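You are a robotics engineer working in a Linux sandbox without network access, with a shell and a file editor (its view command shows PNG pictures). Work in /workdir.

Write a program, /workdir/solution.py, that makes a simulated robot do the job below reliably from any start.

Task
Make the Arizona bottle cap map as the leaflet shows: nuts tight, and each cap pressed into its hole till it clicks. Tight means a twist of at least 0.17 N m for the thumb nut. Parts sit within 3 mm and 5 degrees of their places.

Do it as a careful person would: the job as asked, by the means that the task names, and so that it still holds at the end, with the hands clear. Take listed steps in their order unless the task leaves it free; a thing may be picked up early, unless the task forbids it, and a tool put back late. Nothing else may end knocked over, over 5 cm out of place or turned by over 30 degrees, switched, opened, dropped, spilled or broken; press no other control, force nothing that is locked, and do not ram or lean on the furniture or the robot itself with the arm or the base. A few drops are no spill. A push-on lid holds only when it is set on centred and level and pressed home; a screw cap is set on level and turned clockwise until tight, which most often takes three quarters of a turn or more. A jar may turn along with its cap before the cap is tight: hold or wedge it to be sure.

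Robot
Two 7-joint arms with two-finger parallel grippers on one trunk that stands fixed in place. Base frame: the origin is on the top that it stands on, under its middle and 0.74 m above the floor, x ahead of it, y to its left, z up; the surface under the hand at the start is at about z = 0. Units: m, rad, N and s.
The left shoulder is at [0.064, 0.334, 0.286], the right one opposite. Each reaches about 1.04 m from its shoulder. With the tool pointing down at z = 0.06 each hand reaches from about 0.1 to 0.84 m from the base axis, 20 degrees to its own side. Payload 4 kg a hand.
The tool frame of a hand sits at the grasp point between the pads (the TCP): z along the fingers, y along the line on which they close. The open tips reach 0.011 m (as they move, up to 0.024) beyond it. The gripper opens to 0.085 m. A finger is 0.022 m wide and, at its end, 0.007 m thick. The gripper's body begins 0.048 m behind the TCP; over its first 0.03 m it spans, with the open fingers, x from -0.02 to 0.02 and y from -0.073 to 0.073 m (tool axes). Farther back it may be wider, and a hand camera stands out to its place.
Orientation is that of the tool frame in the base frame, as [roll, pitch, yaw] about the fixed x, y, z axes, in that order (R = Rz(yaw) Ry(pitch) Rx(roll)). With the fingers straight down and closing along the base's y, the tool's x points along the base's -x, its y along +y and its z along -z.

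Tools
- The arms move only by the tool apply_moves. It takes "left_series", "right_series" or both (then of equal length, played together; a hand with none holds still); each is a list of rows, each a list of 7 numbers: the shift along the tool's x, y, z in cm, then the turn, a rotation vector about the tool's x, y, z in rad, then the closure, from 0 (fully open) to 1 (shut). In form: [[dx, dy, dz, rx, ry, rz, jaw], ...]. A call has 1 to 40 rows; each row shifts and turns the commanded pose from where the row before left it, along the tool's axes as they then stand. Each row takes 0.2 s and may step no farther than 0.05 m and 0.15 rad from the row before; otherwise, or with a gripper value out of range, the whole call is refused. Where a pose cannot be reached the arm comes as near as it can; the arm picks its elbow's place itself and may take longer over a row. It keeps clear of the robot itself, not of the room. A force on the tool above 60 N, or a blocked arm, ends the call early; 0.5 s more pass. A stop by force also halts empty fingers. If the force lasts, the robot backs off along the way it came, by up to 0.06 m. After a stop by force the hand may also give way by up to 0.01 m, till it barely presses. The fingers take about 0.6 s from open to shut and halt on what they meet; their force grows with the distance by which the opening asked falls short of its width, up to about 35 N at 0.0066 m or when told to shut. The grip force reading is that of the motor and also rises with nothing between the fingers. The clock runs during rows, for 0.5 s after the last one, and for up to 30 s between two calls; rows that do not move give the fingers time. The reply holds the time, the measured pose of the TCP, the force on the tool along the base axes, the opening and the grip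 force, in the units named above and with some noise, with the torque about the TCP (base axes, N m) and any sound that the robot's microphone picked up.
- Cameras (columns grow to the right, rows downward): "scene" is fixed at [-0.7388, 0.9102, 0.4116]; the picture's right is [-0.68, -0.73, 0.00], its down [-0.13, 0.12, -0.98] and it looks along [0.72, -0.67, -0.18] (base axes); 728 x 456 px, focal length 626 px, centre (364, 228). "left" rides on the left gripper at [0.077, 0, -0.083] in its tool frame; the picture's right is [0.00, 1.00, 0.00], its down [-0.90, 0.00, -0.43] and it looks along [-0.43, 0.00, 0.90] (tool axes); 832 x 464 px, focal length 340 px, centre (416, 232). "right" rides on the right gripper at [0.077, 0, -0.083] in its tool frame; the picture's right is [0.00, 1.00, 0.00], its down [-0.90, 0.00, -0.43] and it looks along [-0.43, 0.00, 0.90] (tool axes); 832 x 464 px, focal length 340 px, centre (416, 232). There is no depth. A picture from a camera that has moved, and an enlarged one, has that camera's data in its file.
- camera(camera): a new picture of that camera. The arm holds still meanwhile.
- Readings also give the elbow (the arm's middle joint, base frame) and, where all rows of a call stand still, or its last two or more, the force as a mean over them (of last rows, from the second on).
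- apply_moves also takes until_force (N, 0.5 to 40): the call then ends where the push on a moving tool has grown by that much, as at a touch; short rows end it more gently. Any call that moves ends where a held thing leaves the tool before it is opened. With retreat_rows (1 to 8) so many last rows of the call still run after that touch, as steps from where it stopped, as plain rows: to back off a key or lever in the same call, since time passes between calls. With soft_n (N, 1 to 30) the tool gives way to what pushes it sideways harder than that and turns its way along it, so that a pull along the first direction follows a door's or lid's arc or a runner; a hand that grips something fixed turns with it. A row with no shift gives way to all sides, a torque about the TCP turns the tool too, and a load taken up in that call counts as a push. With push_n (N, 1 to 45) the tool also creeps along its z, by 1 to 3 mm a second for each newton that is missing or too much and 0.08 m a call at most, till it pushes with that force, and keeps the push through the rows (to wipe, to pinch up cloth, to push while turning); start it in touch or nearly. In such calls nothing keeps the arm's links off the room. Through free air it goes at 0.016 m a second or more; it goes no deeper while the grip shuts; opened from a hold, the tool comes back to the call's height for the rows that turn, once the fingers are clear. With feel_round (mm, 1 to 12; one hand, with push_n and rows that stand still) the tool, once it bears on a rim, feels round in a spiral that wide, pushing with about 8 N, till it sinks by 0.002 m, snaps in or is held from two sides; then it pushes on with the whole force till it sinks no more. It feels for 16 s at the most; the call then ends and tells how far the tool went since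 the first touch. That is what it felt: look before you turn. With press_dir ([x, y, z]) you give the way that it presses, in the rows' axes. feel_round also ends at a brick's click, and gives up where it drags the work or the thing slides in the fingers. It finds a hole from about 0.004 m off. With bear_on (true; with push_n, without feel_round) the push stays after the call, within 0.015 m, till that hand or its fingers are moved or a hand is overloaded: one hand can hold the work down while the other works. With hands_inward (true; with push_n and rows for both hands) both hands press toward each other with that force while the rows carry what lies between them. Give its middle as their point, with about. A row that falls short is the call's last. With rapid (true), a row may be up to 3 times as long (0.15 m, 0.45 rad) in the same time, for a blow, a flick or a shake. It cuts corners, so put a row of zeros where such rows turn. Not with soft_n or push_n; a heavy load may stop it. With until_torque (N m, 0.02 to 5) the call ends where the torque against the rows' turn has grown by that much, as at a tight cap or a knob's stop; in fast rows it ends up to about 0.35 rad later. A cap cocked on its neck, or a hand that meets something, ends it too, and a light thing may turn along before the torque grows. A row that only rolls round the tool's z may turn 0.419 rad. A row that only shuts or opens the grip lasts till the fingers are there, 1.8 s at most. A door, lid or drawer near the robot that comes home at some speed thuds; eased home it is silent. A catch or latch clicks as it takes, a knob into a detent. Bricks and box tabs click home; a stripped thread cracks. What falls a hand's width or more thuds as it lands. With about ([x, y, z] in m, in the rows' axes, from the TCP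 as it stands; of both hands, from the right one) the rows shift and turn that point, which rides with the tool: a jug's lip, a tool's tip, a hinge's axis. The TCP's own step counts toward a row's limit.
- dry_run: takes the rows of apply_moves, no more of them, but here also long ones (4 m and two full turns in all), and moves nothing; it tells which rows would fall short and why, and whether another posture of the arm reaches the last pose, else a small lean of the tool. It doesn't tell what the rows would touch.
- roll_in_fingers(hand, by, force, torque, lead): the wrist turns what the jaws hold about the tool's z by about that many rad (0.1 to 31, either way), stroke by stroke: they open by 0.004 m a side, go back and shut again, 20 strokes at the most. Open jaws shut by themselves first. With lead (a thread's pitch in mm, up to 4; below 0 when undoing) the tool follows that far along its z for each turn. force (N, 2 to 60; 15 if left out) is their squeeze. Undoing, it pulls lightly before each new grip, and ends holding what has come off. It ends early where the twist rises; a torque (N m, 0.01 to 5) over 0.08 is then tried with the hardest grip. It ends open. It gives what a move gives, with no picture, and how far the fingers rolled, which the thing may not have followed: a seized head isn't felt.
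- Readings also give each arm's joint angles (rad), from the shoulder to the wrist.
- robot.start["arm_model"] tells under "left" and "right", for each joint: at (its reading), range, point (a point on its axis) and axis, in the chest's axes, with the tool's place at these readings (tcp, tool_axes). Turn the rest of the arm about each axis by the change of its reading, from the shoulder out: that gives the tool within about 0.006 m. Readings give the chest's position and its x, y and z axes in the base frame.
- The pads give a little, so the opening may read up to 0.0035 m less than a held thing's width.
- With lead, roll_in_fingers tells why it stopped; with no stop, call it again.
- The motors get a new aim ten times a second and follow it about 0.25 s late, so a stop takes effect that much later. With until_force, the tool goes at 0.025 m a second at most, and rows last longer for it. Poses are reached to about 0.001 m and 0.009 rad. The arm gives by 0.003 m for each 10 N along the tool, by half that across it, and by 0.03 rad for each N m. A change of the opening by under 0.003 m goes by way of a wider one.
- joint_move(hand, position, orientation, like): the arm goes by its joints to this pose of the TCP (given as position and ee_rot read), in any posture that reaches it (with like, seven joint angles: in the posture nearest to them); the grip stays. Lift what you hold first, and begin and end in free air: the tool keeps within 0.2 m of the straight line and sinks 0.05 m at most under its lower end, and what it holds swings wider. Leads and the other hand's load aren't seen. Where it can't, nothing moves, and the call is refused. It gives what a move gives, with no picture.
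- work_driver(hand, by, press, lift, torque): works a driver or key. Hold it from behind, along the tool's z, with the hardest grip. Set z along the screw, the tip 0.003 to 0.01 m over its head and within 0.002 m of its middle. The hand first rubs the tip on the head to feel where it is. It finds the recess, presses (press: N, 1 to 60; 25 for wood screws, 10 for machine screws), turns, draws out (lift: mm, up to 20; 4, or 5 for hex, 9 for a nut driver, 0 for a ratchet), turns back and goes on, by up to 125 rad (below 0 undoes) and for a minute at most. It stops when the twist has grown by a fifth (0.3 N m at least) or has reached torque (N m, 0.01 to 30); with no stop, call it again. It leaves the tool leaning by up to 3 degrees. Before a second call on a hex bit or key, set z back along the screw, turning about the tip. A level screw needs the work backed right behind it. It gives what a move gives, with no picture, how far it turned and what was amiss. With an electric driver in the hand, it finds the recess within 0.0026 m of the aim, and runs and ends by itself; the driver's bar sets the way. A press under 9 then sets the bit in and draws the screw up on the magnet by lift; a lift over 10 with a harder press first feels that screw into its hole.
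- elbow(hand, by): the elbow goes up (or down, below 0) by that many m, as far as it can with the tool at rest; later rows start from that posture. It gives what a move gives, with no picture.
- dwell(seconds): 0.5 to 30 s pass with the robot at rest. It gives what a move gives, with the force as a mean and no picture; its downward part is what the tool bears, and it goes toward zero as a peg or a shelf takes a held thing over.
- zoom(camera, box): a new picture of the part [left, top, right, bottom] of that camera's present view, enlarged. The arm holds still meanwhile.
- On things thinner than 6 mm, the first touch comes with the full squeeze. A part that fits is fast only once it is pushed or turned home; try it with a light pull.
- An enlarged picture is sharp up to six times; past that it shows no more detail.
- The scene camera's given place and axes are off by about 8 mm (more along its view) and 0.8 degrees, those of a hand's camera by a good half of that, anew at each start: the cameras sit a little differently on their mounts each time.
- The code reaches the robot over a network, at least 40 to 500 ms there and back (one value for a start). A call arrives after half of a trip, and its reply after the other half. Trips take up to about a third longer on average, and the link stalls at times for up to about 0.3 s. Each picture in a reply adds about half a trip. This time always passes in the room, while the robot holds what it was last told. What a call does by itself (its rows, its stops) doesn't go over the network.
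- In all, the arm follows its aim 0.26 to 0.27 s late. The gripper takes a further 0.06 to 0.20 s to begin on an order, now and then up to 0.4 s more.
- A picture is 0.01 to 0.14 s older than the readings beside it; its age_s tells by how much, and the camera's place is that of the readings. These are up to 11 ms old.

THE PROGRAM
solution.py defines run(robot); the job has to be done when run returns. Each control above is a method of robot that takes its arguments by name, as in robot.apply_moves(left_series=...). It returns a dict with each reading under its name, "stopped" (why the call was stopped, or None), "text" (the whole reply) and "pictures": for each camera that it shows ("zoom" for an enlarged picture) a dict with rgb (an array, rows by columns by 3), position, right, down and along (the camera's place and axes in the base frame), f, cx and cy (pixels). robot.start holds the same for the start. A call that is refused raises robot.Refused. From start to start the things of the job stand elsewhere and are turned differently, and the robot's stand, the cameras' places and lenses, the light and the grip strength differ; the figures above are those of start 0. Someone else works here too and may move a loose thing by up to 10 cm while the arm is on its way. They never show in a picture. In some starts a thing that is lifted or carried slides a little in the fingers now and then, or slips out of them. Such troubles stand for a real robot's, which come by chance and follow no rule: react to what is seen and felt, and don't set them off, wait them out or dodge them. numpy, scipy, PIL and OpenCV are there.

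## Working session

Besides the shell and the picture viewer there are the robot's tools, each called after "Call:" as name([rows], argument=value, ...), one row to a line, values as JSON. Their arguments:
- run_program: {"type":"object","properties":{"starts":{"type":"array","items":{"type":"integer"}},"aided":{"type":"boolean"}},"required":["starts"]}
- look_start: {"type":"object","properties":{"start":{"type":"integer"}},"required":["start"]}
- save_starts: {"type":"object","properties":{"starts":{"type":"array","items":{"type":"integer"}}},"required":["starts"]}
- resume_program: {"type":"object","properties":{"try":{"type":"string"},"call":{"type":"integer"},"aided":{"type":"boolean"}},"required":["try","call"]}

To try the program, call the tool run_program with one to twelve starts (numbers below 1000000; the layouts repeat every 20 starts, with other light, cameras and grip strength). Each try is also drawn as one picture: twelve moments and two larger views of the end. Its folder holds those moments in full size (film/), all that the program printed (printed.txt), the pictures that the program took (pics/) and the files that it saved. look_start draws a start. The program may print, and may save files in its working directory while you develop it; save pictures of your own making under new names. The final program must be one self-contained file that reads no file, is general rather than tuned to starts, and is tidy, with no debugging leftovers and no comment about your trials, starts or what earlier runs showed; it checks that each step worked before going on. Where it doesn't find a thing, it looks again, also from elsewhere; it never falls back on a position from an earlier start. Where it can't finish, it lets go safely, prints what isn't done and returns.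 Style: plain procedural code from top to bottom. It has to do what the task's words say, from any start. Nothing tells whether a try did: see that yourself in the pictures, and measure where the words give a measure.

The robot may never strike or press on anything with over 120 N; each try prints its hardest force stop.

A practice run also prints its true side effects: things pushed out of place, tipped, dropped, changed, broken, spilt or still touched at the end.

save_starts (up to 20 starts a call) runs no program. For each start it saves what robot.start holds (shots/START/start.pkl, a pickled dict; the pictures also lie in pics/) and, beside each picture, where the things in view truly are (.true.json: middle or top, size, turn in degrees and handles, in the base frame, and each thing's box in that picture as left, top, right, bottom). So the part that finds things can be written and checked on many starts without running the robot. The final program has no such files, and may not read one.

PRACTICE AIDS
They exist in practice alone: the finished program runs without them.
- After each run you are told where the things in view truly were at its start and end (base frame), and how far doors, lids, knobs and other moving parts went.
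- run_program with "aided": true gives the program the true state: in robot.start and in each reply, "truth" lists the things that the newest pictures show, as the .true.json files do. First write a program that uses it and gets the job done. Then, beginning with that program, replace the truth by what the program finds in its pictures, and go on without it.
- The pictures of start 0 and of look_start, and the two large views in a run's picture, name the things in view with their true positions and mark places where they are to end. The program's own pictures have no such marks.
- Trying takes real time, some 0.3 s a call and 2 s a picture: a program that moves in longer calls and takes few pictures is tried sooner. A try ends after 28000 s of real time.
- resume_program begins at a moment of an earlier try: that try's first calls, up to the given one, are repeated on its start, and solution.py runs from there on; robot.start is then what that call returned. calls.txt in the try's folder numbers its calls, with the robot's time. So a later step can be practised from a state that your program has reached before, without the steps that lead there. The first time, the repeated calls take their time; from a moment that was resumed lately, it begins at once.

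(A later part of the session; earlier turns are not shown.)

```bash
cd /workdir && cat src/h_parts.py src/j_stock.py src/y_begin.py src/z_main.py dev2.py
```

```text
# ---------------------------------------------------------------- loose parts

def support(points):
    """The height of what lies under points."""
    height = np.zeros(np.shape(points)[:-1])
    for pose, half, top in world["blocks"].values():
        inside = (np.abs(turned(points[..., :2] - pose[:2], -pose[2])) < half).all(-1)
        height = np.where(inside, np.maximum(height, top), height)
    for at, radius, top in world["posts"]["pegs"]:
        height = np.where(np.linalg.norm(points[..., :2] - at[:2], axis=-1) < radius, top, height)
    return height


def is_taken(points, margin):
    """Whether points lie at a part that is already known."""
    known = [part["centre"] for part in world["loose"]] + [at for at, _, _ in world["posts"]["map"]]
    return np.any([np.linalg.norm(points[..., :2] - at[:2], axis=-1) < margin for at in known], axis=0)


def odd_spots(views, low, high, cell=0.002):
    """A grid over the surfaces, and how much the colour at each point stands out from its surroundings."""
    grid = level_grid(low, high, cell, 0)
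    grid[..., 2] = cv2.GaussianBlur(support(grid), (0, 0), 3) + 0.009
    total, count = 0, 0
    for view in views:
        logs = np.log(sample(view, grid) + 15)
        tones = np.dstack([logs[..., 1] - logs[..., 0], 0.6 * (logs[..., 1] - logs[..., 2]), 0.25 * logs[..., 1] - 1.1])
        usual = cv2.medianBlur(np.clip(128 + 160 * tones, 0, 255).astype(np.uint8), 25)
        odd = np.minimum(np.linalg.norm(tones - (usual - 127.5) / 160, axis=-1), 0.25)
        seen = cv2.resize(np.float32(~hidden(view["at"], grid[::4, ::4])), odd.shape[::-1]) * sample(view, grid, unblocked(view))
        seen = cv2.erode(seen, np.ones((7, 7)))
        total = total + seen * cv2.GaussianBlur(cv2.morphologyEx(cv2.GaussianBlur(odd, (0, 0), 1), cv2.MORPH_OPEN, np.ones((5, 5))), (0, 0), 2)
        count = count + seen
    return grid, total / np.maximum(count, 1)


def half_height(kind, axis):
    """How far a part reaches below its centre."""
    radius, z = np.array(PROFILES[kind]).T / 1000
    return (radius * np.hypot(*axis[:2]) - z * axis[2]).max()


def resting_axes(kind):
    """The ways in which a part can lie: upright, upside down, propped on an edge or on its side."""
    tilts = {"spacer": ((0.55, 6), (1.57, 16)), "nut": ((0.55, 6), (1.57, 16), (2.6, 6)), "cap": ((0.4, 6), (2.75, 6))}
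    leaning = [np.cos(tilt) * UP + np.sin(tilt) * out for tilt, count in tilts[kind]
               for out in heading(np.arange(count) * 2 * np.pi / count)]
    return [UP, *([-UP] * (kind != "spacer")), *leaning]


def best_place(view, field, pixels, allowed, kind, axis, near):
    """The allowed pixel at which the outline of a part best lies on the edges of a shrunken picture."""
    scale = field.shape[1] / view["rgb"].shape[1]
    turn = with_axis(axis)
    points, tangents = part_outline(kind)((view["at"] - near) @ turn)
    points, origin = near + points @ turn.T, project(view, near)
    along = unit(project(view, points + 0.0005 * unit(tangents) @ turn.T) - project(view, points))
    score = match(field, (project(view, points) - origin)[:, ::-1] * scale, along * [1, -1])
    score[~allowed] = -1
    return pixels.reshape(-1, 2)[score.argmax()], score.max()


def fit_part(views, kind, centre, axis):
    """Fit a part that rests on something, and rate the fit."""
    level = abs(axis[2]) > 0.99
    slack = np.array([0.01, 0.01, *([1e-5, 1e-4, 1e-4, 1e-4] if level else [0.0003, 0.1, 0.1, 0.1])])
    centre, turn, score = fit_outline(views, part_outline(kind), centre, with_axis(axis), slack, (0.003, 0.0015, 0.0008))
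    return {"kind": kind, "centre": centre, "axis": axis if level else turn[:, 2], "score": score - (0 if level else 0.08)}


def find_part(view, kind, near, spread):
    """The best fit of a kind of part within spread of a point in a picture."""
    scale = min(1, (near - view["at"]) @ view["axes"][:, 2] / view["f"] / 0.0006)
    image, free = (cv2.resize(v, None, fx=scale, fy=scale, interpolation=cv2.INTER_AREA) for v in (view["rgb"], unblocked(view)))
    field = edge_field(image, 1.0, 0.03) * cv2.erode(free, np.ones((3, 3)))
    pixels = (np.dstack(np.mgrid[:field.shape[0], :field.shape[1]][::-1]) + 0.5) / scale
    places = on_level(view, pixels, near[2])
    allowed = (np.linalg.norm(places - near, axis=-1) < spread) & ~is_taken(places, 0.01)
    guesses = [(axis, *best_place(view, field, pixels, allowed, kind, axis, near)) for axis in resting_axes(kind)]
    guesses = guesses[:1] + sorted(guesses[1:], key=lambda guess: -guess[2])[:4]
    fits = []
    for axis, pixel, _ in guesses:
        around = on_level(view, pixel, near[2]) + 0.008 * np.vstack([heading(SIDES), 0 * UP])
        for floor in np.unique(support(around)):
            fits.append(fit_part([view], kind, on_level(view, pixel, floor + half_height(kind, axis)), axis))
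    return max(fits, key=lambda fit: fit["score"])



def kind_of(name):
    return name if name in SIZE else "cap"


def tone_of(view, part):
    """How yellow and how red a part looks, going by its more colourful half, since glare washes colours out."""
    radii = np.sqrt(np.linspace(0.05, 0.85 if part["kind"] == "cap" else 0.65, 10)) * SIZE[part["kind"]][0]
    colours = sample(view, part["centre"] + radii[:, None, None] * (heading(SIDES) @ view["axes"].T)).reshape(-1, 3)
    dull = colours.min(1) < 200
    logs = np.log((colours[dull] if dull.mean() > 0.12 else colours) + 15)
    tones = np.column_stack([logs[:, 1] - logs[:, 2], logs[:, 0] - logs[:, 1]])
    return np.median(tones[np.argsort(np.linalg.norm(tones, axis=1))[len(tones) // 2:]], axis=0)


def name_by_tone(kind, tone):
    """The part of a kind that has such a tone, or None. A spacer mirrors what is around it, and only must not be gaudy."""
    if kind == "spacer":
        return kind if np.linalg.norm(tone) < 0.62 else None
    misses = {name: from_segment(tone, 0.35 * np.array(usual), 2 * np.array(usual)) / (1 + np.linalg.norm(usual) / 2)
              for name, usual in TONES.items() if kind_of(name) == kind}
    name = min(misses, key=misses.get)
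    return name if misses[name] < 0.25 else None


def thread_down(view, nut, former):
    """The axis of a nut, pointing away from its threaded end. Where no end shows, as it was thought to be before."""
    toward = unit(view["at"] - nut["centre"])
    shown = nut["axis"] * np.sign(nut["axis"] @ toward)
    if shown @ toward < 0.3:
        return shown if shown @ former > 0 else -shown
    _, _, score = fit_outline([view], lambda _: raised(circle(0, 0.0032, 32), 0), nut["centre"] + SIZE["nut"][1] / 2 * shown,
                              with_axis(shown), np.array([5e-4, 5e-4, 5e-4, 1e-4, 1e-4, 1e-4]), (0.0012,))
    return -shown if score > 0.35 else shown


def is_same(part, other):
    """Whether two sightings of a part agree on where and how it lies."""
    aligned = part["axis"] @ other["axis"]
    return np.linalg.norm(part["centre"] - other["centre"]) < 0.004 and (abs(aligned) if part["kind"] == "spacer" else aligned) > 0.97


def identify(view, near, spread, names, former=None):
    """The part, of those named, that a picture shows within spread of a point, or None. former is its last sighting."""
    found = []
    for kind in sorted({kind_of(name) for name in names}):
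        part = find_part(view, kind, near, spread)
        if kind == "nut":
            part["axis"] = thread_down(view, part, former["axis"] if former else UP)
        part["name"] = former["name"] if former and is_same(part, former) else name_by_tone(kind, tone_of(view, part))
        if part["name"] in names and part["score"] > 0.27 and not is_taken(part["centre"], 0.008):
            found.append(part)
    return max(found, key=lambda part: part["score"] - SURE_SCORE[part["kind"]], default=None)


# ---------------------------------------------------------------- taking stock

def missing():
    """The names of the parts that are neither fitted nor known to lie somewhere."""
    wanted = Counter(name for name, place in STEPS if (name, place) not in world["fitted"] and name != "cutout")
    return list(wanted - Counter(part["name"] for part in world["loose"]))


def calibrate(hand, views):
    """Add close views of the caps from four sides to those of a hand, and fit its camera's mount to them."""
    pose, _, _ = world["blocks"]["tray"]
    target = np.array([pose[0] + 0.03, pose[1] + 0.04 * (hand == "left"), CAP_TOP_ON_PEG])
    for side, lean in ((0, 0), (90, LENS_TILT), (180, 0), (-90, 0)):
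        sides = np.radians(side + np.arange(-30, 31, 15))
        if np.isfinite(plan_look(hand, target, 0.2, sides, [lean])[1]):
            views.append(snap(look_at(target, 0.2, [hand], sides=sides, leans=[lean])))
    if not fit_mount(hand, [view for view in views if view["hand"] == hand]):
        raise Trouble(f"the {hand} camera could not be calibrated")


def list_caps(views):
    """Note the caps that stand on the tray's pegs, with the pegs and pins."""
    rings = np.vstack([rings_in(view) for view in views])
    pose, _, _ = world["blocks"]["tray"]
    world["loose"], world["posts"]["pegs"], world["posts"]["pins"] = [], [], []
    for at in placed(pose, level_grid((-0.096, -0.124), (0.1, 0.13), (0.064, 0.062), 0)[..., :2].reshape(-1, 2), CAP_TOP_ON_PEG):
        near = rings[np.linalg.norm(rings - at, axis=1) < 0.012]
        if len(near) < 2:
            world["posts"]["pins"].append((at, 0.003, PEG_TOP))
            continue
        cap = {"kind": "cap", "centre": np.median(near, axis=0) - SIZE["cap"][1] / 2 * UP, "axis": UP}
        tones = [tone_of(view, cap) for view in views if in_sight(view, cap["centre"] + 0.016 * heading(SIDES)).all()]
        names = Counter(name_by_tone("cap", tone) for tone in sorted(tones, key=np.linalg.norm)[len(tones) // 2:])
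        world["posts"]["pegs"].append((cap["centre"], PEG_RADIUS, PEG_TOP))
        world["loose"] += [dict(cap, name=name) for name, _ in names.most_common(1) if name]


def is_open(points):
    """Whether a part could lie at points and be seen there."""
    gaps = [from_room(points)] + [from_post(points, base, 0.045, 0.3) for base in world["bases"].values()]
    return np.minimum.reduce(gaps) > 0


def standing_out(views, count):
    """Places that stand out from their surroundings and that nothing known explains, the plainest first."""
    grid, odd = odd_spots(views, *AREA)
    spots = grid[tuple(peaks(odd, 6, 0.06).T)]
    pose, half, _ = world["blocks"]["cutout"]
    holes = np.linalg.norm(spots[:, None, :2] - placed(pose, HOLES), axis=-1).min(1) < 0.018
    clutter = spots[:, 1] > max(pose[1], world["map"][1]) + 0.18
    return spots[is_open(spots) & ~is_taken(spots, 0.018) & ~holes & ~clutter][:count]


def second_look(part, view):
    """A doubtful part as a picture from another side shows it, or None where that does not bear it out."""
    way = view["at"] - part["centre"]
    choices = {"sides": np.arctan2(way[1], way[0]) + SIDES[4:-3], "leans": (0.0, 0.22)}
    if not can_look(part["centre"], 0.2, **choices):
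        return None
    seen = identify(snap(look_at(part["centre"], 0.2, **choices), part["centre"], 0.07), part["centre"], 0.012, [part["name"]], part)
    sure = SURE_SCORE[part["kind"]]
    return seen if seen and (seen["score"] > sure or is_same(seen, part) and seen["score"] + part["score"] > 2 * sure - 0.1) else None


def inspect(spots, spread):
    """Look closely at places for the missing parts, taking first those that are in sight."""
    spots = list(spots)
    while spots and missing():
        spot = spots.pop(next((i for i, spot in enumerate(spots[:10]) if watcher(spot)), 0))
        if spread < 0.02 and is_taken(spot, 0.014) or not (watcher(spot) or can_look(spot, 0.26)):
            continue
        view = close_up(spot, 2 * spread + 0.045)
        part = identify(view, spot, spread, missing())
        if part and part["score"] < SURE_SCORE[part["kind"]]:
            part = second_look(part, view)
        world["loose"] += [part] if part else []


def sweep(middle, reach):
    """Places that cover the surfaces within reach of a point, the nearest first."""
    spots = level_grid(middle[:2] - 0.72, middle[:2] + 0.72, 0.06, 0).reshape(-1, 3)
    spots[:, 2] = support(spots) + 0.006
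    away = np.linalg.norm(spots[:, :2] - middle[:2], axis=1)
    inside = (spots[:, :2] > AREA[0]).all(1) & (spots[:, :2] < AREA[1]).all(1) & is_open(spots) & (away < reach)
    return spots[inside][np.argsort(away[inside])]


def find_missing(name):
    """Look for parts that have gone astray: close to where they went, then all over."""
    while world["lost at"]:
        spots = sweep(world["lost at"].pop(), 0.125)
        if missing() and len(spots):
            inspect(spots[:1], 0.045)
        if missing() and len(spots):
            inspect(standing_out([snap(look_at(spots[0], 0.3))], 8), 0.015)
            inspect(spots[1:], 0.045)
        if missing():
            inspect(standing_out(overview(), 25), 0.015)
    if not any(part["name"] == name for part in world["loose"]):
        inspect(standing_out(overview(), 25), 0.015)
        inspect(sweep(world["blocks"]["tray"][0], 0.65), 0.045)
    if not any(part["name"] == name for part in world["loose"]):
        raise Missing(f"no {name} part is to be seen")


def survey():
    """Find the room, the boards and the parts, and calibrate both cameras."""
    rise()
    views = overview()
    for hand in HANDS:
        fit_mount(hand, [view for view in views if view["hand"] == hand])
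    find_room(views)
    tray, _ = search_outline(views, polygon(rectangle(TRAY_HALF), 0.003), TRAY_TOP, *AREA, np.radians(np.arange(-45, 45, 1.5)))
    cutout, _ = search_cutout(views, CUTOUT_TOP_ON_REST)
    world["blocks"].update(tray=(tray, TRAY_HALF, TRAY_TOP), rest=(cutout, CUTOUT_HALF, CUTOUT_TOP_ON_REST - CUTOUT_THICKNESS))
    set_cutout(np.append(cutout[:2], CUTOUT_TOP_ON_REST), about_z(cutout[2]))
    set_map(search_map(views))
    for hand in HANDS:
        calibrate(hand, views)
    list_caps(views)
    inspect(standing_out(views[:len(OVERVIEW)], 25), 0.015)
    locate_map()


def begin(robot):
    """Start with cautious guesses for the room, until it has been seen."""
    world.clear()
    world.update({"robot": robot, "reply": robot.start, "asked opening": dict.fromkeys(HANDS, FULL_OPEN),
                  "mount": {hand: np.zeros(6) for hand in HANDS}, "blocks": {}, "posts": {"pegs": [], "map": []},
                  "loose": [], "held": None, "fitted": [], "lost at": [], "clicked": False, "random": np.random.default_rng(0),
                  "back wall": 0.635, "side wall": -0.47, "leaflet": (np.array([0.40, 0.05, 0.0]), 0.35)})
    world["bases"] = {hand: np.array(robot.start["arm_model"][hand]["point"][0][:2]) for hand in HANDS}


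def rise():
    """Draw both hands up and back, clear of the work."""
    for hand in HANDS:
        x, y, z = pose_of(hand)[0]
        slide(hand, np.array([min(x, 0.42), max(y, -0.38), max(z, 0.35)]))


# ---------------------------------------------------------------- the job

def back_off(seat):
    """After trouble: raise the hands from the work, and set down a part that is still held."""
    for hand in HANDS:
        if pose_of(hand)[0][2] < 0.1:
            if not world["held"] and not is_empty(hand):
                set_jaws(hand, min(reading(hand, "gripper_width") + 0.008, FULL_OPEN))
            lift(hand, 0.05)
    if world["held"] and world["held"]["name"] != "cutout":
        set_down(seat)


def attempt(step, name, place):
    """Do a step; where it goes wrong, look at the map again and try anew."""
    for tries in range(8):
        try:
            if tries:
                back_off(seat_of(name if name != "cutout" else "nut", place))
                locate_map()
            return step(name, place)
        except Missing:
            raise
        except Trouble as trouble:
            print(f"{name} {place + 1}: {trouble}")
    raise Trouble("too many tries went wrong")


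def run(robot):
    begin(robot)
    steps = {"spacer": fit_spacer, "cutout": fit_cutout_on_studs, "nut": fit_nut}
    try:
        survey()
        for group in (("spacer",), ("cutout",), ("nut",), ("white", "red", "yellow"), ("blue",)):
            todo = [(name, place) for name, place in STEPS if name in group]
            for name, place in sorted(todo, key=lambda step: -seat_of(*step)[1]):
                attempt(steps.get(name, fit_cap), name, place)
    except Trouble as trouble:
        print("Stopped:", trouble)
    for hand in HANDS:
        make_room(hand)
    left = [f"{name} {place + 1}" for name, place in STEPS if (name, place) not in world["fitted"]]
    print("Not done: " + ", ".join(left) if left else "The map is finished.")

# ======== dev logging (not part of the final program)
import pickle,builtins,functools,time,traceback,copy
np.set_printoptions(precision=4,suppress=True,linewidth=200)
LOG=open('log.txt','w');DEV={'n':0,'depth':0,'meta':{}}
def log(*a): builtins.print('%4d %6.1f '%(DEV['n'],world['reply']['clock'])+'. '*DEV['depth']+' '.join(map(str,a)),file=LOG,flush=True)
def print(*a,**k):
    if not k: log('PRINT',*a)
    builtins.print(*a,**k)
def brief(x):
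    if isinstance(x,dict):
        if 'rgb' in x: return 'V%d'%x['picture'].get('n',0)
        if 'above' in x: return 'plan(%s %.2f lean %.0f side %.0f tcp %s%s)'%(x['hand'],x['cost'],np.degrees(np.arcsin(x['tool'][2,0])),np.degrees(np.arctan2(x['tool'][1,0],x['tool'][0,0])),x['tcp'],' INDIRECT'*(x.get('direct') is False))
        if 'kind' in x: return '%s(%s%s %.2f)'%(x.get('name',x['kind']),x['centre'],'' if x['axis'][2]>.9999 else x['axis'].round(2),x.get('score',0))
        if 'turn' in x: return 'held(%s %s ax %s)'%(x['name'],x['centre'],x['turn'][:,2].round(3))
        return '{}'
    if isinstance(x,np.ndarray): return str(x) if x.size<8 else ('z'+str(x[:,2].round(3)) if x.shape==(3,3) else 'A%d'%len(x))
    if isinstance(x,(list,tuple)): return '['+','.join(map(brief,x))+']' if len(x)<6 else 'L%d'%len(x)
    if isinstance(x,(float,np.floating)): return '%.4f'%x
    return '' if callable(x) else str(x)
def traced(name,enter=False,after=None):
    f=globals()[name]
    def w(*a,**k):
        if enter: log('>',name,*map(brief,a))
        DEV['depth']+=enter
        try: r=f(*a,**k)
        finally: DEV['depth']-=enter
        if not enter or r is not None or after: log('<' if enter else '=',name,*([] if enter else map(brief,a)),'->',brief(r),after() if after else '')
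        return r
    globals()[name]=w
for _n in 'survey calibrate inspect locate_map locate_cutout fit_spacer fit_cutout_on_studs fit_nut fit_cap set_down back_off screw_down take_cutout overview'.split(): traced(_n,True)
traced('refit_held',False,lambda:brief(world['held']))
traced('fit_mount',False,lambda:world['mount'])
traced('find_room',False,lambda:(world['leaflet'],world['side wall'],world['back wall']))
traced('find_stud',False,lambda:world['map'])
traced('list_caps',False,lambda:Counter(p['name'] for p in world['loose']))
for _n in 'identify best_grip plan_set_down plan_roll plan_cutout pick lower lower_cutout touch seen_on_seat fit_board fit_cutout'.split(): traced(_n)
class Counting:
    def __init__(s,r): s.r=r; s.start=r.start; s.Refused=r.Refused
    def __getattr__(s,name):
        def w(**k):
            DEV['n']+=1; r=getattr(s.r,name)(**k)
            for p in r.get('pictures',{}).values():
                p['n']=DEV['n']; h=k.get('camera')
                if h:
                    st={a:b for a,b in world.items() if a not in('robot','random','reply')}; st['reply']={a:b for a,b in world['reply'].items() if a not in('pictures','truth')}
                    META.write(pickle.dumps((DEV['n'],h,{a:b for a,b in p.items() if a!='rgb'},st,r.get('truth')))); META.flush()
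            if name in('apply_moves','joint_move','roll_in_fingers'):
                h=k.get('hand') or('left' if 'left_series' in k else 'right'); rows=k.get(h+'_series',[0,0]); heard=[l for l in r['text'].split('\n') if 'heard' in l]
                CALLS.write('%d %.1f %s %s %d p %s F %s M %s w %.4f g %.1f j %s %s %s\n'%(DEV['n'],r['clock'],name[0],h[0],len(rows),r[h+'_position'],r[h+'_contact_force'],r[h+'_moment'],r[h+'_gripper_width'],r[h+'_grasp_force'],np.round(r[h+'_joint angles'],2).tolist(),r['stopped'] or '',heard or ''));CALLS.flush()
                if heard or (r['stopped'] and 'as much as was asked' not in r['stopped']) or 'until_torque' in k or (len(rows)==1 and r[h+'_grasp_force']>3 and r[h+'_gripper_width']>.005 and not np.any(rows[0][:6])):
                    log('  !',h[0],'z',r[h+'_position'][2],'F',r[h+'_contact_force'],'Mz',r[h+'_moment'][2],'w',r[h+'_gripper_width'],'g',r[h+'_grasp_force'],(r['stopped'] or '')[:110],heard or '')
            return r
        return w
META=open('meta.pk','wb');CALLS=open('moves.txt','w');_run=run
def run(robot):
    t0=time.time()
    try: _run(Counting(robot))
    except Exception: log('CRASH',traceback.format_exc()); builtins.print(traceback.format_exc()[-600:])
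    log('END real %.0f cpu %.0f'%(time.time()-t0,time.process_time()))
```

```bash
cd /workdir && cat src/c_move.py src/d_cam.py src/e_fit.py src/g_room.py
```

```text
# ---------------------------------------------------------------- moving

def other_hand(hand):
    return HANDS[1 - HANDS.index(hand)]


def reading(hand, name):
    return world["reply"][hand + "_" + name]


def joints_of(hand):
    return np.array(reading(hand, "joint angles"), float)


def pose_of(hand):
    return np.array(reading(hand, "position")), Rotation.from_euler("xyz", reading(hand, "ee_rot")).as_matrix()


def is_empty(hand):
    return reading(hand, "gripper_width") < world["asked opening"][hand] + 0.0012


def call(control, **arguments):
    """Use a control that moves, keep its readings, and notice a click or a part that slips out."""
    try:
        reply = world["reply"] = getattr(world["robot"], control)(**arguments)
    except world["robot"].Refused as refusal:
        raise Trouble(f"{control} was refused: {refusal}") from None
    world["clicked"] |= "snap" in reply["text"]
    held = world["held"]
    if held and (is_empty(held["hand"]) or "left the tool" in (reply["stopped"] or "")):
        world["held"] = None
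        world["lost at"].append(pose_of(held["hand"])[0])
        raise Trouble(f"the {held['name']} slipped out of the {held['hand']} hand")
    return reply


def play(hand, steps, **options):
    """Run rows of (shift in m, turn in rad), both in the tool's axes, at the present grip."""
    closure = float(np.clip(1 - world["asked opening"][hand] / FULL_OPEN, 0, 1))
    rows = [[*(100 * float(v) for v in step[:3]), *(float(v) for v in step[3:]), closure] for step in steps]
    return call("apply_moves", **{hand + "_series": rows}, **options)


def set_jaws(hand, opening):
    world["asked opening"][hand] = opening
    return play(hand, np.zeros((1, 6)))


def slide(hand, tcp, tool=None, step=0.03, **options):
    """Move the tool along a straight line."""
    at, axes = pose_of(hand)
    turn = np.zeros(3) if tool is None else Rotation.from_matrix(axes.T @ tool).as_rotvec()
    count = int(np.clip(np.ceil(max(np.linalg.norm(tcp - at) / step, np.linalg.norm(turn) / 0.12)), 1, 40))
    steps = []
    for _ in range(count):
        steps.append([*(axes.T @ (tcp - at) / count), *(turn / count)])
        axes = axes @ Rotation.from_rotvec(turn / count).as_matrix()
    return play(hand, steps, **options)


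def lift(hand, height, step=0.02):
    return slide(hand, pose_of(hand)[0] + height * UP, step=step)


def settle(hand, tcp, tool):
    """Slide to a pose, and correct what the arm leaves over."""
    for share in (1, 0.7, 0.6, 0.6, 0.6):
        at, axes = pose_of(hand)
        turn = Rotation.from_matrix(axes.T @ tool).as_rotvec()
        if np.linalg.norm((at - tcp) * [1, 1, 0.6]) < 0.00045 and np.linalg.norm(turn) < 0.007:
            return
        if slide(hand, at + share * (tcp - at), axes @ Rotation.from_rotvec(share * turn).as_matrix())["stopped"]:
            raise Trouble(f"the {hand} hand met something")


def way_is_free(hand, start, goal, margin):
    """Whether the joints can go straight from one posture to the other."""
    t = np.linspace(0, 1, 8 + int(16 * np.abs(goal - start).max()))[:, None]
    joints = start + t * (goal - start)
    _, _, tcp, tool = forward(hand, joints)
    opening = reading(hand, "gripper_width")
    load = world["held"]["balls"] if world["held"] and world["held"]["hand"] == hand else []
    gaps = np.minimum(clearance(hand, joints, opening, joints_of(other_hand(hand))),
                      finger_clearance(tcp, tool, np.vstack([finger_balls(opening), *load])))
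    wanted = np.interp(t[:, 0], [0, 0.3, 0.7, 1], [min(gaps[0], margin), margin, margin, min(gaps[-1], margin)]) - 0.004
    stray = from_segment(tcp, tcp[0], tcp[-1] + 1e-6).max()
    return (gaps >= wanted).all() and stray < 0.17 and tcp[:, 2].min() > min(tcp[0, 2], tcp[-1, 2]) - 0.035


def detours(hand, start, goal, spread):
    """Free postures around the straight way between two others, the nearest first."""
    random = world["random"]
    vias = start + np.clip(random.uniform(-0.3, 1.3, (300, 1)), 0, 1) * (goal - start)
    change = spread * random.uniform([-0.7, -0.7, -0.2, -0.7, 0, 0, 0], [0.7, 0.15, 0.2, 0.5, 0, 0, 0], (300, 7))
    change[:, 5] = -change[:, 1] - change[:, 3]
    vias += change * random.uniform(0.1, 1, (300, 1))
    vias[::2, 6] = random.choice([start[6], goal[6]], 150)
    limits = np.array(world["robot"].start["arm_model"][hand]["range"])
    vias = vias[((vias > limits[:, 0] + 0.05) & (vias < limits[:, 1] - 0.05)).all(1) & (vias[:, 3] > 0.35)]
    vias = vias[clearance(hand, vias, reading(hand, "gripper_width"), joints_of(other_hand(hand))) > 0.02]
    return vias[np.argsort(np.linalg.norm(vias - start, axis=1) + np.linalg.norm(vias - goal, axis=1))]


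def route(hand, goal):
    """Postures that lead to the goal, by way of one or two others where the straight way is not free."""
    start = joints_of(hand)
    for margin, spread in ((0.018, 1), (0.009, 1.4)):
        if way_is_free(hand, start, goal, margin):
            return [goal]
        firsts, lasts = [], []
        for via in detours(hand, start, goal, spread):
            first, last = way_is_free(hand, start, via, margin), way_is_free(hand, via, goal, margin)
            if first and last:
                return [via, goal]
            firsts += [via] * int(first)
            lasts += [via] * int(last)
        for first in firsts[::max(1, len(firsts) // 15)]:
            for last in lasts[::max(1, len(lasts) // 15)]:
                if way_is_free(hand, first, last, margin):
                    return [first, last, goal]
    raise Trouble(f"no free way for the {hand} arm")


def travel(hand, goal):
    """Go to a posture by the joints, clear of everything known."""
    for posture in route(hand, goal):
        _, _, tcp, tool = forward(hand, posture)
        reply = call("joint_move", hand=hand, position=tcp[0].tolist(), like=posture.tolist(),
                     orientation=Rotation.from_matrix(tool[0]).as_euler("xyz").tolist())
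        if reply["stopped"] or np.linalg.norm(pose_of(hand)[0] - tcp[0]) > 0.02:
            raise Trouble(f"the {hand} arm was stopped on its way: {reply['stopped']}")


def at_rest(hand):
    return np.abs(joints_of(hand) - REST[hand])[:6].max() < 0.1


def make_room(hand):
    """Take the other arm out of the way of this one."""
    other = other_hand(hand)
    if not at_rest(other):
        travel(other, np.append(REST[other][:6], joints_of(other)[6]))


# ---------------------------------------------------------------- cameras

def mounted(picture, mount):
    """The camera of a picture, corrected by how it truly sits on its mount."""
    given = Rotation.from_matrix(np.array([picture["right"], picture["down"], picture["along"]]).T).as_matrix()
    return {"at": np.array(picture["position"]) + given @ mount[:3],
            "axes": given @ Rotation.from_rotvec(mount[3:]).as_matrix(),
            "f": picture["f"], "centre": np.array([picture["cx"], picture["cy"]])}


def tool_of(picture):
    """The pose of the tool when its camera took a picture."""
    tool = np.array([picture["right"], picture["down"], picture["along"]]).T @ LENS_AXES
    return np.array(picture["position"]) - tool @ LENS, tool


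def as_view(hand, picture, opening):
    view = mounted(picture, world["mount"][hand])
    view.update(hand=hand, picture=picture, opening=opening, rgb=picture["rgb"].astype(np.float32))
    return view


def project(view, points):
    local = (np.asarray(points) - view["at"]) @ view["axes"]
    return local[..., :2] / np.maximum(local[..., 2:], 1e-3) * view["f"] + view["centre"]


def on_level(view, pixels, z):
    """Where the rays through pixels meet the level plane at z."""
    flat = (np.asarray(pixels, float) - view["centre"]) / view["f"]
    rays = np.concatenate([flat, np.ones_like(flat[..., :1])], -1) @ view["axes"].T
    return view["at"] + rays * (z - view["at"][2]) / rays[..., 2:]


def present_view(hand):
    """The hand's camera as it stands now, without taking a picture."""
    tcp, tool = pose_of(hand)
    right, down, along = LENS_AXES @ tool.T
    picture = dict(world["robot"].start["pictures"][hand], position=tcp + tool @ LENS, right=right, down=down, along=along)
    return as_view(hand, picture, reading(hand, "gripper_width"))


def in_tool_frame(view):
    tcp, tool = pose_of(view["hand"])
    return dict(view, at=(view["at"] - tcp) @ tool, axes=tool.T @ view["axes"], free=unblocked(view))


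def snap(hand, target=None, width=0.06):
    """A picture of the hand's camera; with a target, enlarged to show that width around it."""
    if target is None:
        picture = world["robot"].camera(camera=hand)["pictures"][hand]
    else:
        view = present_view(hand)
        size = np.array(view["rgb"].shape[1::-1], float)
        half = size / 2 * np.clip(width * view["f"] / ((target - view["at"]) @ view["axes"][:, 2]) / size[1], 0.17, 1)
        middle = np.clip(project(view, target), half, size - half)
        box = [*(middle - half).tolist(), *(middle + half).tolist()]
        picture = world["robot"].zoom(camera=hand, box=box)["pictures"]["zoom"]
    return as_view(hand, picture, reading(hand, "gripper_width"))


def look_from(hand, lens, sides, leans=(LENS_TILT,)):
    """Take the camera to a place, with the first side and lean that the arm can take there."""
    side, lean = (v.ravel() for v in np.meshgrid(sides, leans))
    tools = tool_axes(side, lean)
    joints, awkward = postures(hand, np.asarray(lens) - tools @ LENS, tools, 0.0)
    fits = np.isfinite(awkward) & (clearance(hand, joints, reading(hand, "gripper_width"), REST[other_hand(hand)]) > 0.015)
    if not fits.any():
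        raise Trouble(f"the {hand} camera cannot get to {np.round(lens, 2)}")
    travel(hand, joints[fits.argmax()])


def hidden(lens, points):
    """Whether the room or the robot's stand lies between a lens and points."""
    blocked = False
    for t in np.linspace(0, 0.85, 12) ** 1.5:
        way = points + t * (lens - points)
        gaps = [from_room(way)] + [from_post(way, base, 0.05, 0.36) for base in world["bases"].values()]
        blocked = blocked | (np.minimum.reduce(gaps) < 0.004)
    return blocked


def plan_look(hand, target, distance, sides=SIDES, leans=(0.0, 0.22, LENS_TILT, 0.8)):
    """The cheapest posture in which the camera faces a target, and its cost."""
    side, lean, scale = (v.ravel() for v in np.meshgrid(sides, leans, (1, 1.3)))
    tool = tool_axes(side, lean)
    lens = target - (distance * scale)[:, None] * (tool @ LENS_AXES[2])
    tcp, opening = lens - tool @ LENS, reading(hand, "gripper_width")
    joints, cost = postures(hand, tcp, tool, 0.0)
    gaps = np.minimum(clearance(hand, joints, opening, REST[other_hand(hand)]), finger_clearance(tcp, tool, finger_balls(opening)))
    cost += 0.15 * np.abs(joints - joints_of(hand)).max(1) + 2 * (scale - 1) + 30 * np.maximum(0, 0.03 - gaps)
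    cost[(gaps < 0.012) | hidden(lens, target + 0.01 * UP)] = np.inf
    return joints[cost.argmin()], cost.min()


def can_look(target, distance, **choices):
    return any(np.isfinite(plan_look(hand, target, distance, **choices)[1]) for hand in HANDS)


def look_at(target, distance, hands=HANDS, **choices):
    """Bring a camera to face a target, and tell whose it is."""
    plans = {hand: plan_look(hand, target, distance, **choices) for hand in hands}
    hand = min(hands, key=lambda name: plans[name][1] + 0.5 * (not at_rest(other_hand(name))))
    if np.isinf(plans[hand][1]):
        raise Trouble(f"no camera can be brought to look at {np.round(target, 2)}")
    make_room(hand)
    travel(hand, plans[hand][0])
    return hand



def watcher(target):
    """The hand whose camera already has a good sight of a place, if any."""
    for hand in HANDS:
        view = present_view(hand)
        way = view["at"] - target
        if (np.linalg.norm(way) < 0.36 and unit(way)[2] > 0.8 and not hidden(view["at"], target + 0.01 * UP)
                and in_sight(view, target + 0.025 * heading(SIDES)).all()):
            return hand
    return None


def close_up(target, width=0.08):
    return snap(watcher(target) or look_at(target, 0.26), target, width)


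def overview():
    """Pictures of the whole work area."""
    views = []
    for hand, lens, side in OVERVIEW:
        make_room(hand)
        look_from(hand, lens, np.radians(side + np.array([0, 20, -20, 45, -45])))
        if world["asked opening"][hand] < FULL_OPEN:
            set_jaws(hand, FULL_OPEN)
        views.append(snap(hand))
    return views

# ---------------------------------------------------------------- fitting outlines

def blurred(view, sigma):
    """The picture in log colours, blurred by about sigma pixels."""
    level = int(np.clip(round(2 * np.log2(sigma)), -1, 6))
    if level not in view:
        view[level] = cv2.GaussianBlur(np.log(view["rgb"] + 15), (0, 0), 2 ** (level / 2))
    return view[level]


def edges_near(view, points, tangents, reach):
    """For outline points: their normals across the line of sight, the way to the edge nearby, and its clearness."""
    rays = points - view["at"]
    pixel = np.median(rays @ view["axes"][:, 2]) / view["f"]
    step = max(reach / 6, 0.6 * pixel)
    normals = unit(np.cross(tangents, rays))
    beside = unit(np.cross(rays, normals))
    ticks = np.arange(-8, 9)
    line = points[:, None] + step * ticks[:, None] * normals[:, None]
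    image = blurred(view, 0.8 * step / pixel)
    left, middle, right = (sample(view, line + side * step * beside[:, None], image) for side in (-1, 0, 1))
    across = np.linalg.norm(np.gradient(left + middle + right, axis=1), axis=-1) / 3
    clear = across ** 2 / (across ** 2 + 2 * ((right - left) ** 2).sum(-1) + 0.012 ** 2)
    crest = (across[:, 1:-1] > across[:, :-2]) & (across[:, 1:-1] >= across[:, 2:])
    merit = crest * (clear * across ** 0.3 * np.exp(-(ticks / 6) ** 2))[:, 1:-1]
    rows, best = np.arange(len(points)), merit.argmax(1) + 1
    before, here, after = (across[rows, best + i] for i in (-1, 0, 1))
    ways = step * (ticks[best] + np.clip((after - before) / (4 * here - 2 * after - 2 * before + 1e-9), -0.5, 0.5))
    return normals, ways, clear[rows, best] * crest.any(1), step


def fit_outline(views, outline, centre, turn, slack, reaches):
    """Move a thing till its outline lies on edges. slack is how freely it shifts and turns; gives the pose and a score."""
    moved, score = np.zeros(6), 0.0
    for reach in np.repeat(reaches, 2):
        slopes, ways, clears, steps = [], [], [], []
        for view in views:
            points, tangents = outline((view["at"] - centre) @ turn)
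            points, tangents = centre + points @ turn.T, tangents @ turn.T
            seen = in_sight(view, points)
            if seen.sum() > 8:
                normals, way, clear, step = edges_near(view, points[seen], tangents[seen], reach)
                slopes.append(np.hstack([normals, np.cross(points[seen] - centre, normals)]) * slack / step)
                ways.append(way / step)
                clears.append(clear)
        if not ways:
            return centre, turn, 0.0
        slopes, ways, clears = np.vstack(slopes), np.concatenate(ways), np.concatenate(clears)
        change = np.zeros(6)
        for spread in (5, 3, 2, 1.5):
            weights = clears / (1 + ((ways - slopes @ change) / spread) ** 2) ** 2 / 8
            change = np.linalg.solve((slopes.T * weights) @ slopes + np.eye(6), (slopes.T * weights) @ ways - moved)
        moved += change
        centre, turn = centre + (change * slack)[:3], Rotation.from_rotvec((change * slack)[3:]).as_matrix() @ turn
        score = (clears * np.exp(-((ways - slopes @ change) / 2) ** 2)).sum() / (len(ways) + 6)
    return centre, turn, score


def round_outline(eye, profile, count=48):
    """Points and tangents of what an eye sees of a round thing with a profile of (radius, z) in mm."""
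    radius, z = np.array([(0, profile[0][1]), *profile, (0, profile[-1][1])]).T / 1000
    out = heading(np.arange(count) * 2 * np.pi / count)
    circles = radius[:, None, None] * out + z[:, None, None] * UP
    normals = np.diff(z)[:, None, None] * out - np.diff(radius)[:, None, None] * UP
    facing = ((eye - circles[1:]) * normals).sum(-1) > 0
    on_end = np.isin(z[1:-1], z[[0, -1]])[:, None] & (abs(eye[2]) > 0.2 * np.linalg.norm(eye))
    drawn = (facing[1:] != facing[:-1]) | (facing[1:] & on_end)
    points, tangents = [circles[1:-1][drawn]], [np.cross(UP, circles[1:-1][drawn])]
    i = np.diff(z).argmax()
    widening, length, aside = radius[i + 1] - radius[i], z[i + 1] - z[i], max(np.hypot(*eye[:2]), 1e-9)
    cosine = (radius[i] + (eye[2] - z[i]) * widening / length) / aside
    if abs(cosine) < 0.9:
        along = np.linspace(0, 1, int(count * length / (6 * radius[i]) * aside / np.linalg.norm(eye)) + 2)[1:-1, None]
        for out in heading(np.arctan2(eye[1], eye[0]) + np.array([-1, 1]) * np.arccos(cosine)):
            rise = widening * out + length * UP
            points.append(radius[i] * out + z[i] * UP + along * rise)
            tangents.append(np.tile(rise, (len(along), 1)))
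    return np.vstack(points), np.vstack(tangents)


def part_outline(kind):
    return lambda eye: round_outline(eye, PROFILES[kind])


def with_axis(axis):
    """A turn that takes z to an axis."""
    return Rotation.align_vectors([axis], [UP])[0].as_matrix()


# ---------------------------------------------------------------- the room

def step_score(views, lines, across, weights):
    """For each line of points, how plainly a weighted sum of the log colours rises across it."""
    total, count = 0, 0
    for view in views:
        near, far = (np.log(sample(view, lines + sign * across) + 15) @ weights for sign in (-1, 1))
        seen = in_sight(view, lines - across) & in_sight(view, lines + across)
        total, count = total + (np.tanh(far - near) * seen).sum(1), count + seen.sum(1)
    return total / (count + 0.3 * lines.shape[1])


def find_leaflet(views):
    """The middle and the turn of the leaflet's foot, where its white paper begins."""
    paper = np.array([0, 0, 2.0])
    feet = level_grid((0.33, -0.2), (0.7, 0.35), (0.003, 0.025), 0).reshape(-1, 1, 3)
    along = np.linspace(-0.17, 0.17, 24)[:, None]
    yaws = np.radians(np.arange(-20, 21))
    score = np.array([step_score(views, feet + along * heading(yaw + np.pi / 2), 0.004 * heading(yaw), paper) for yaw in yaws])
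    if score.max() < 0.3:
        raise Trouble("the leaflet is not in sight")
    turn, place = np.unravel_index(score.argmax(), score.shape)
    ahead, left = heading(yaws[turn]), heading(yaws[turn] + np.pi / 2)
    feet = feet[place] + np.arange(-0.2, 0.2, 0.002)[:, None, None] * left
    slope = np.linspace(0, 0.35, 24)[:, None] * (LEAFLET_LEAN * ahead + LEAFLET_HEIGHT * UP)
    score = sum(step_score(views, feet + sign * LEAFLET_HALF * left + slope, -sign * 0.004 * left, paper) for sign in (-1, 1))
    return np.array([*feet[score.argmax(), 0, :2], yaws[turn]])


def find_wall(views, lines, outward):
    """Of several lines, the one where the red of the table top most plainly ends."""
    score = step_score(views, lines, 0.006 * outward, np.array([-8.0, 8.0, 0]))
    if score.max() < 0.2:
        raise Trouble("the edge of the table is not in sight")
    return lines[score.argmax(), 0] - 0.005 * outward


def find_room(views):
    foot = find_leaflet(views)
    side = find_wall(views, level_grid((0.1, -0.8), (0.6, -0.42), (0.015, 0.003), 0).transpose(1, 0, 2), heading(-np.pi / 2))[1]
    back = find_wall(views, level_grid((0.58, side + 0.03), (0.9, foot[1] - LEAFLET_HALF - 0.1), (0.003, 0.005), 0), heading(0))[0]
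    world.update({"leaflet": (foot, LEAFLET_HALF + 0.002), "side wall": side, "back wall": back})
```

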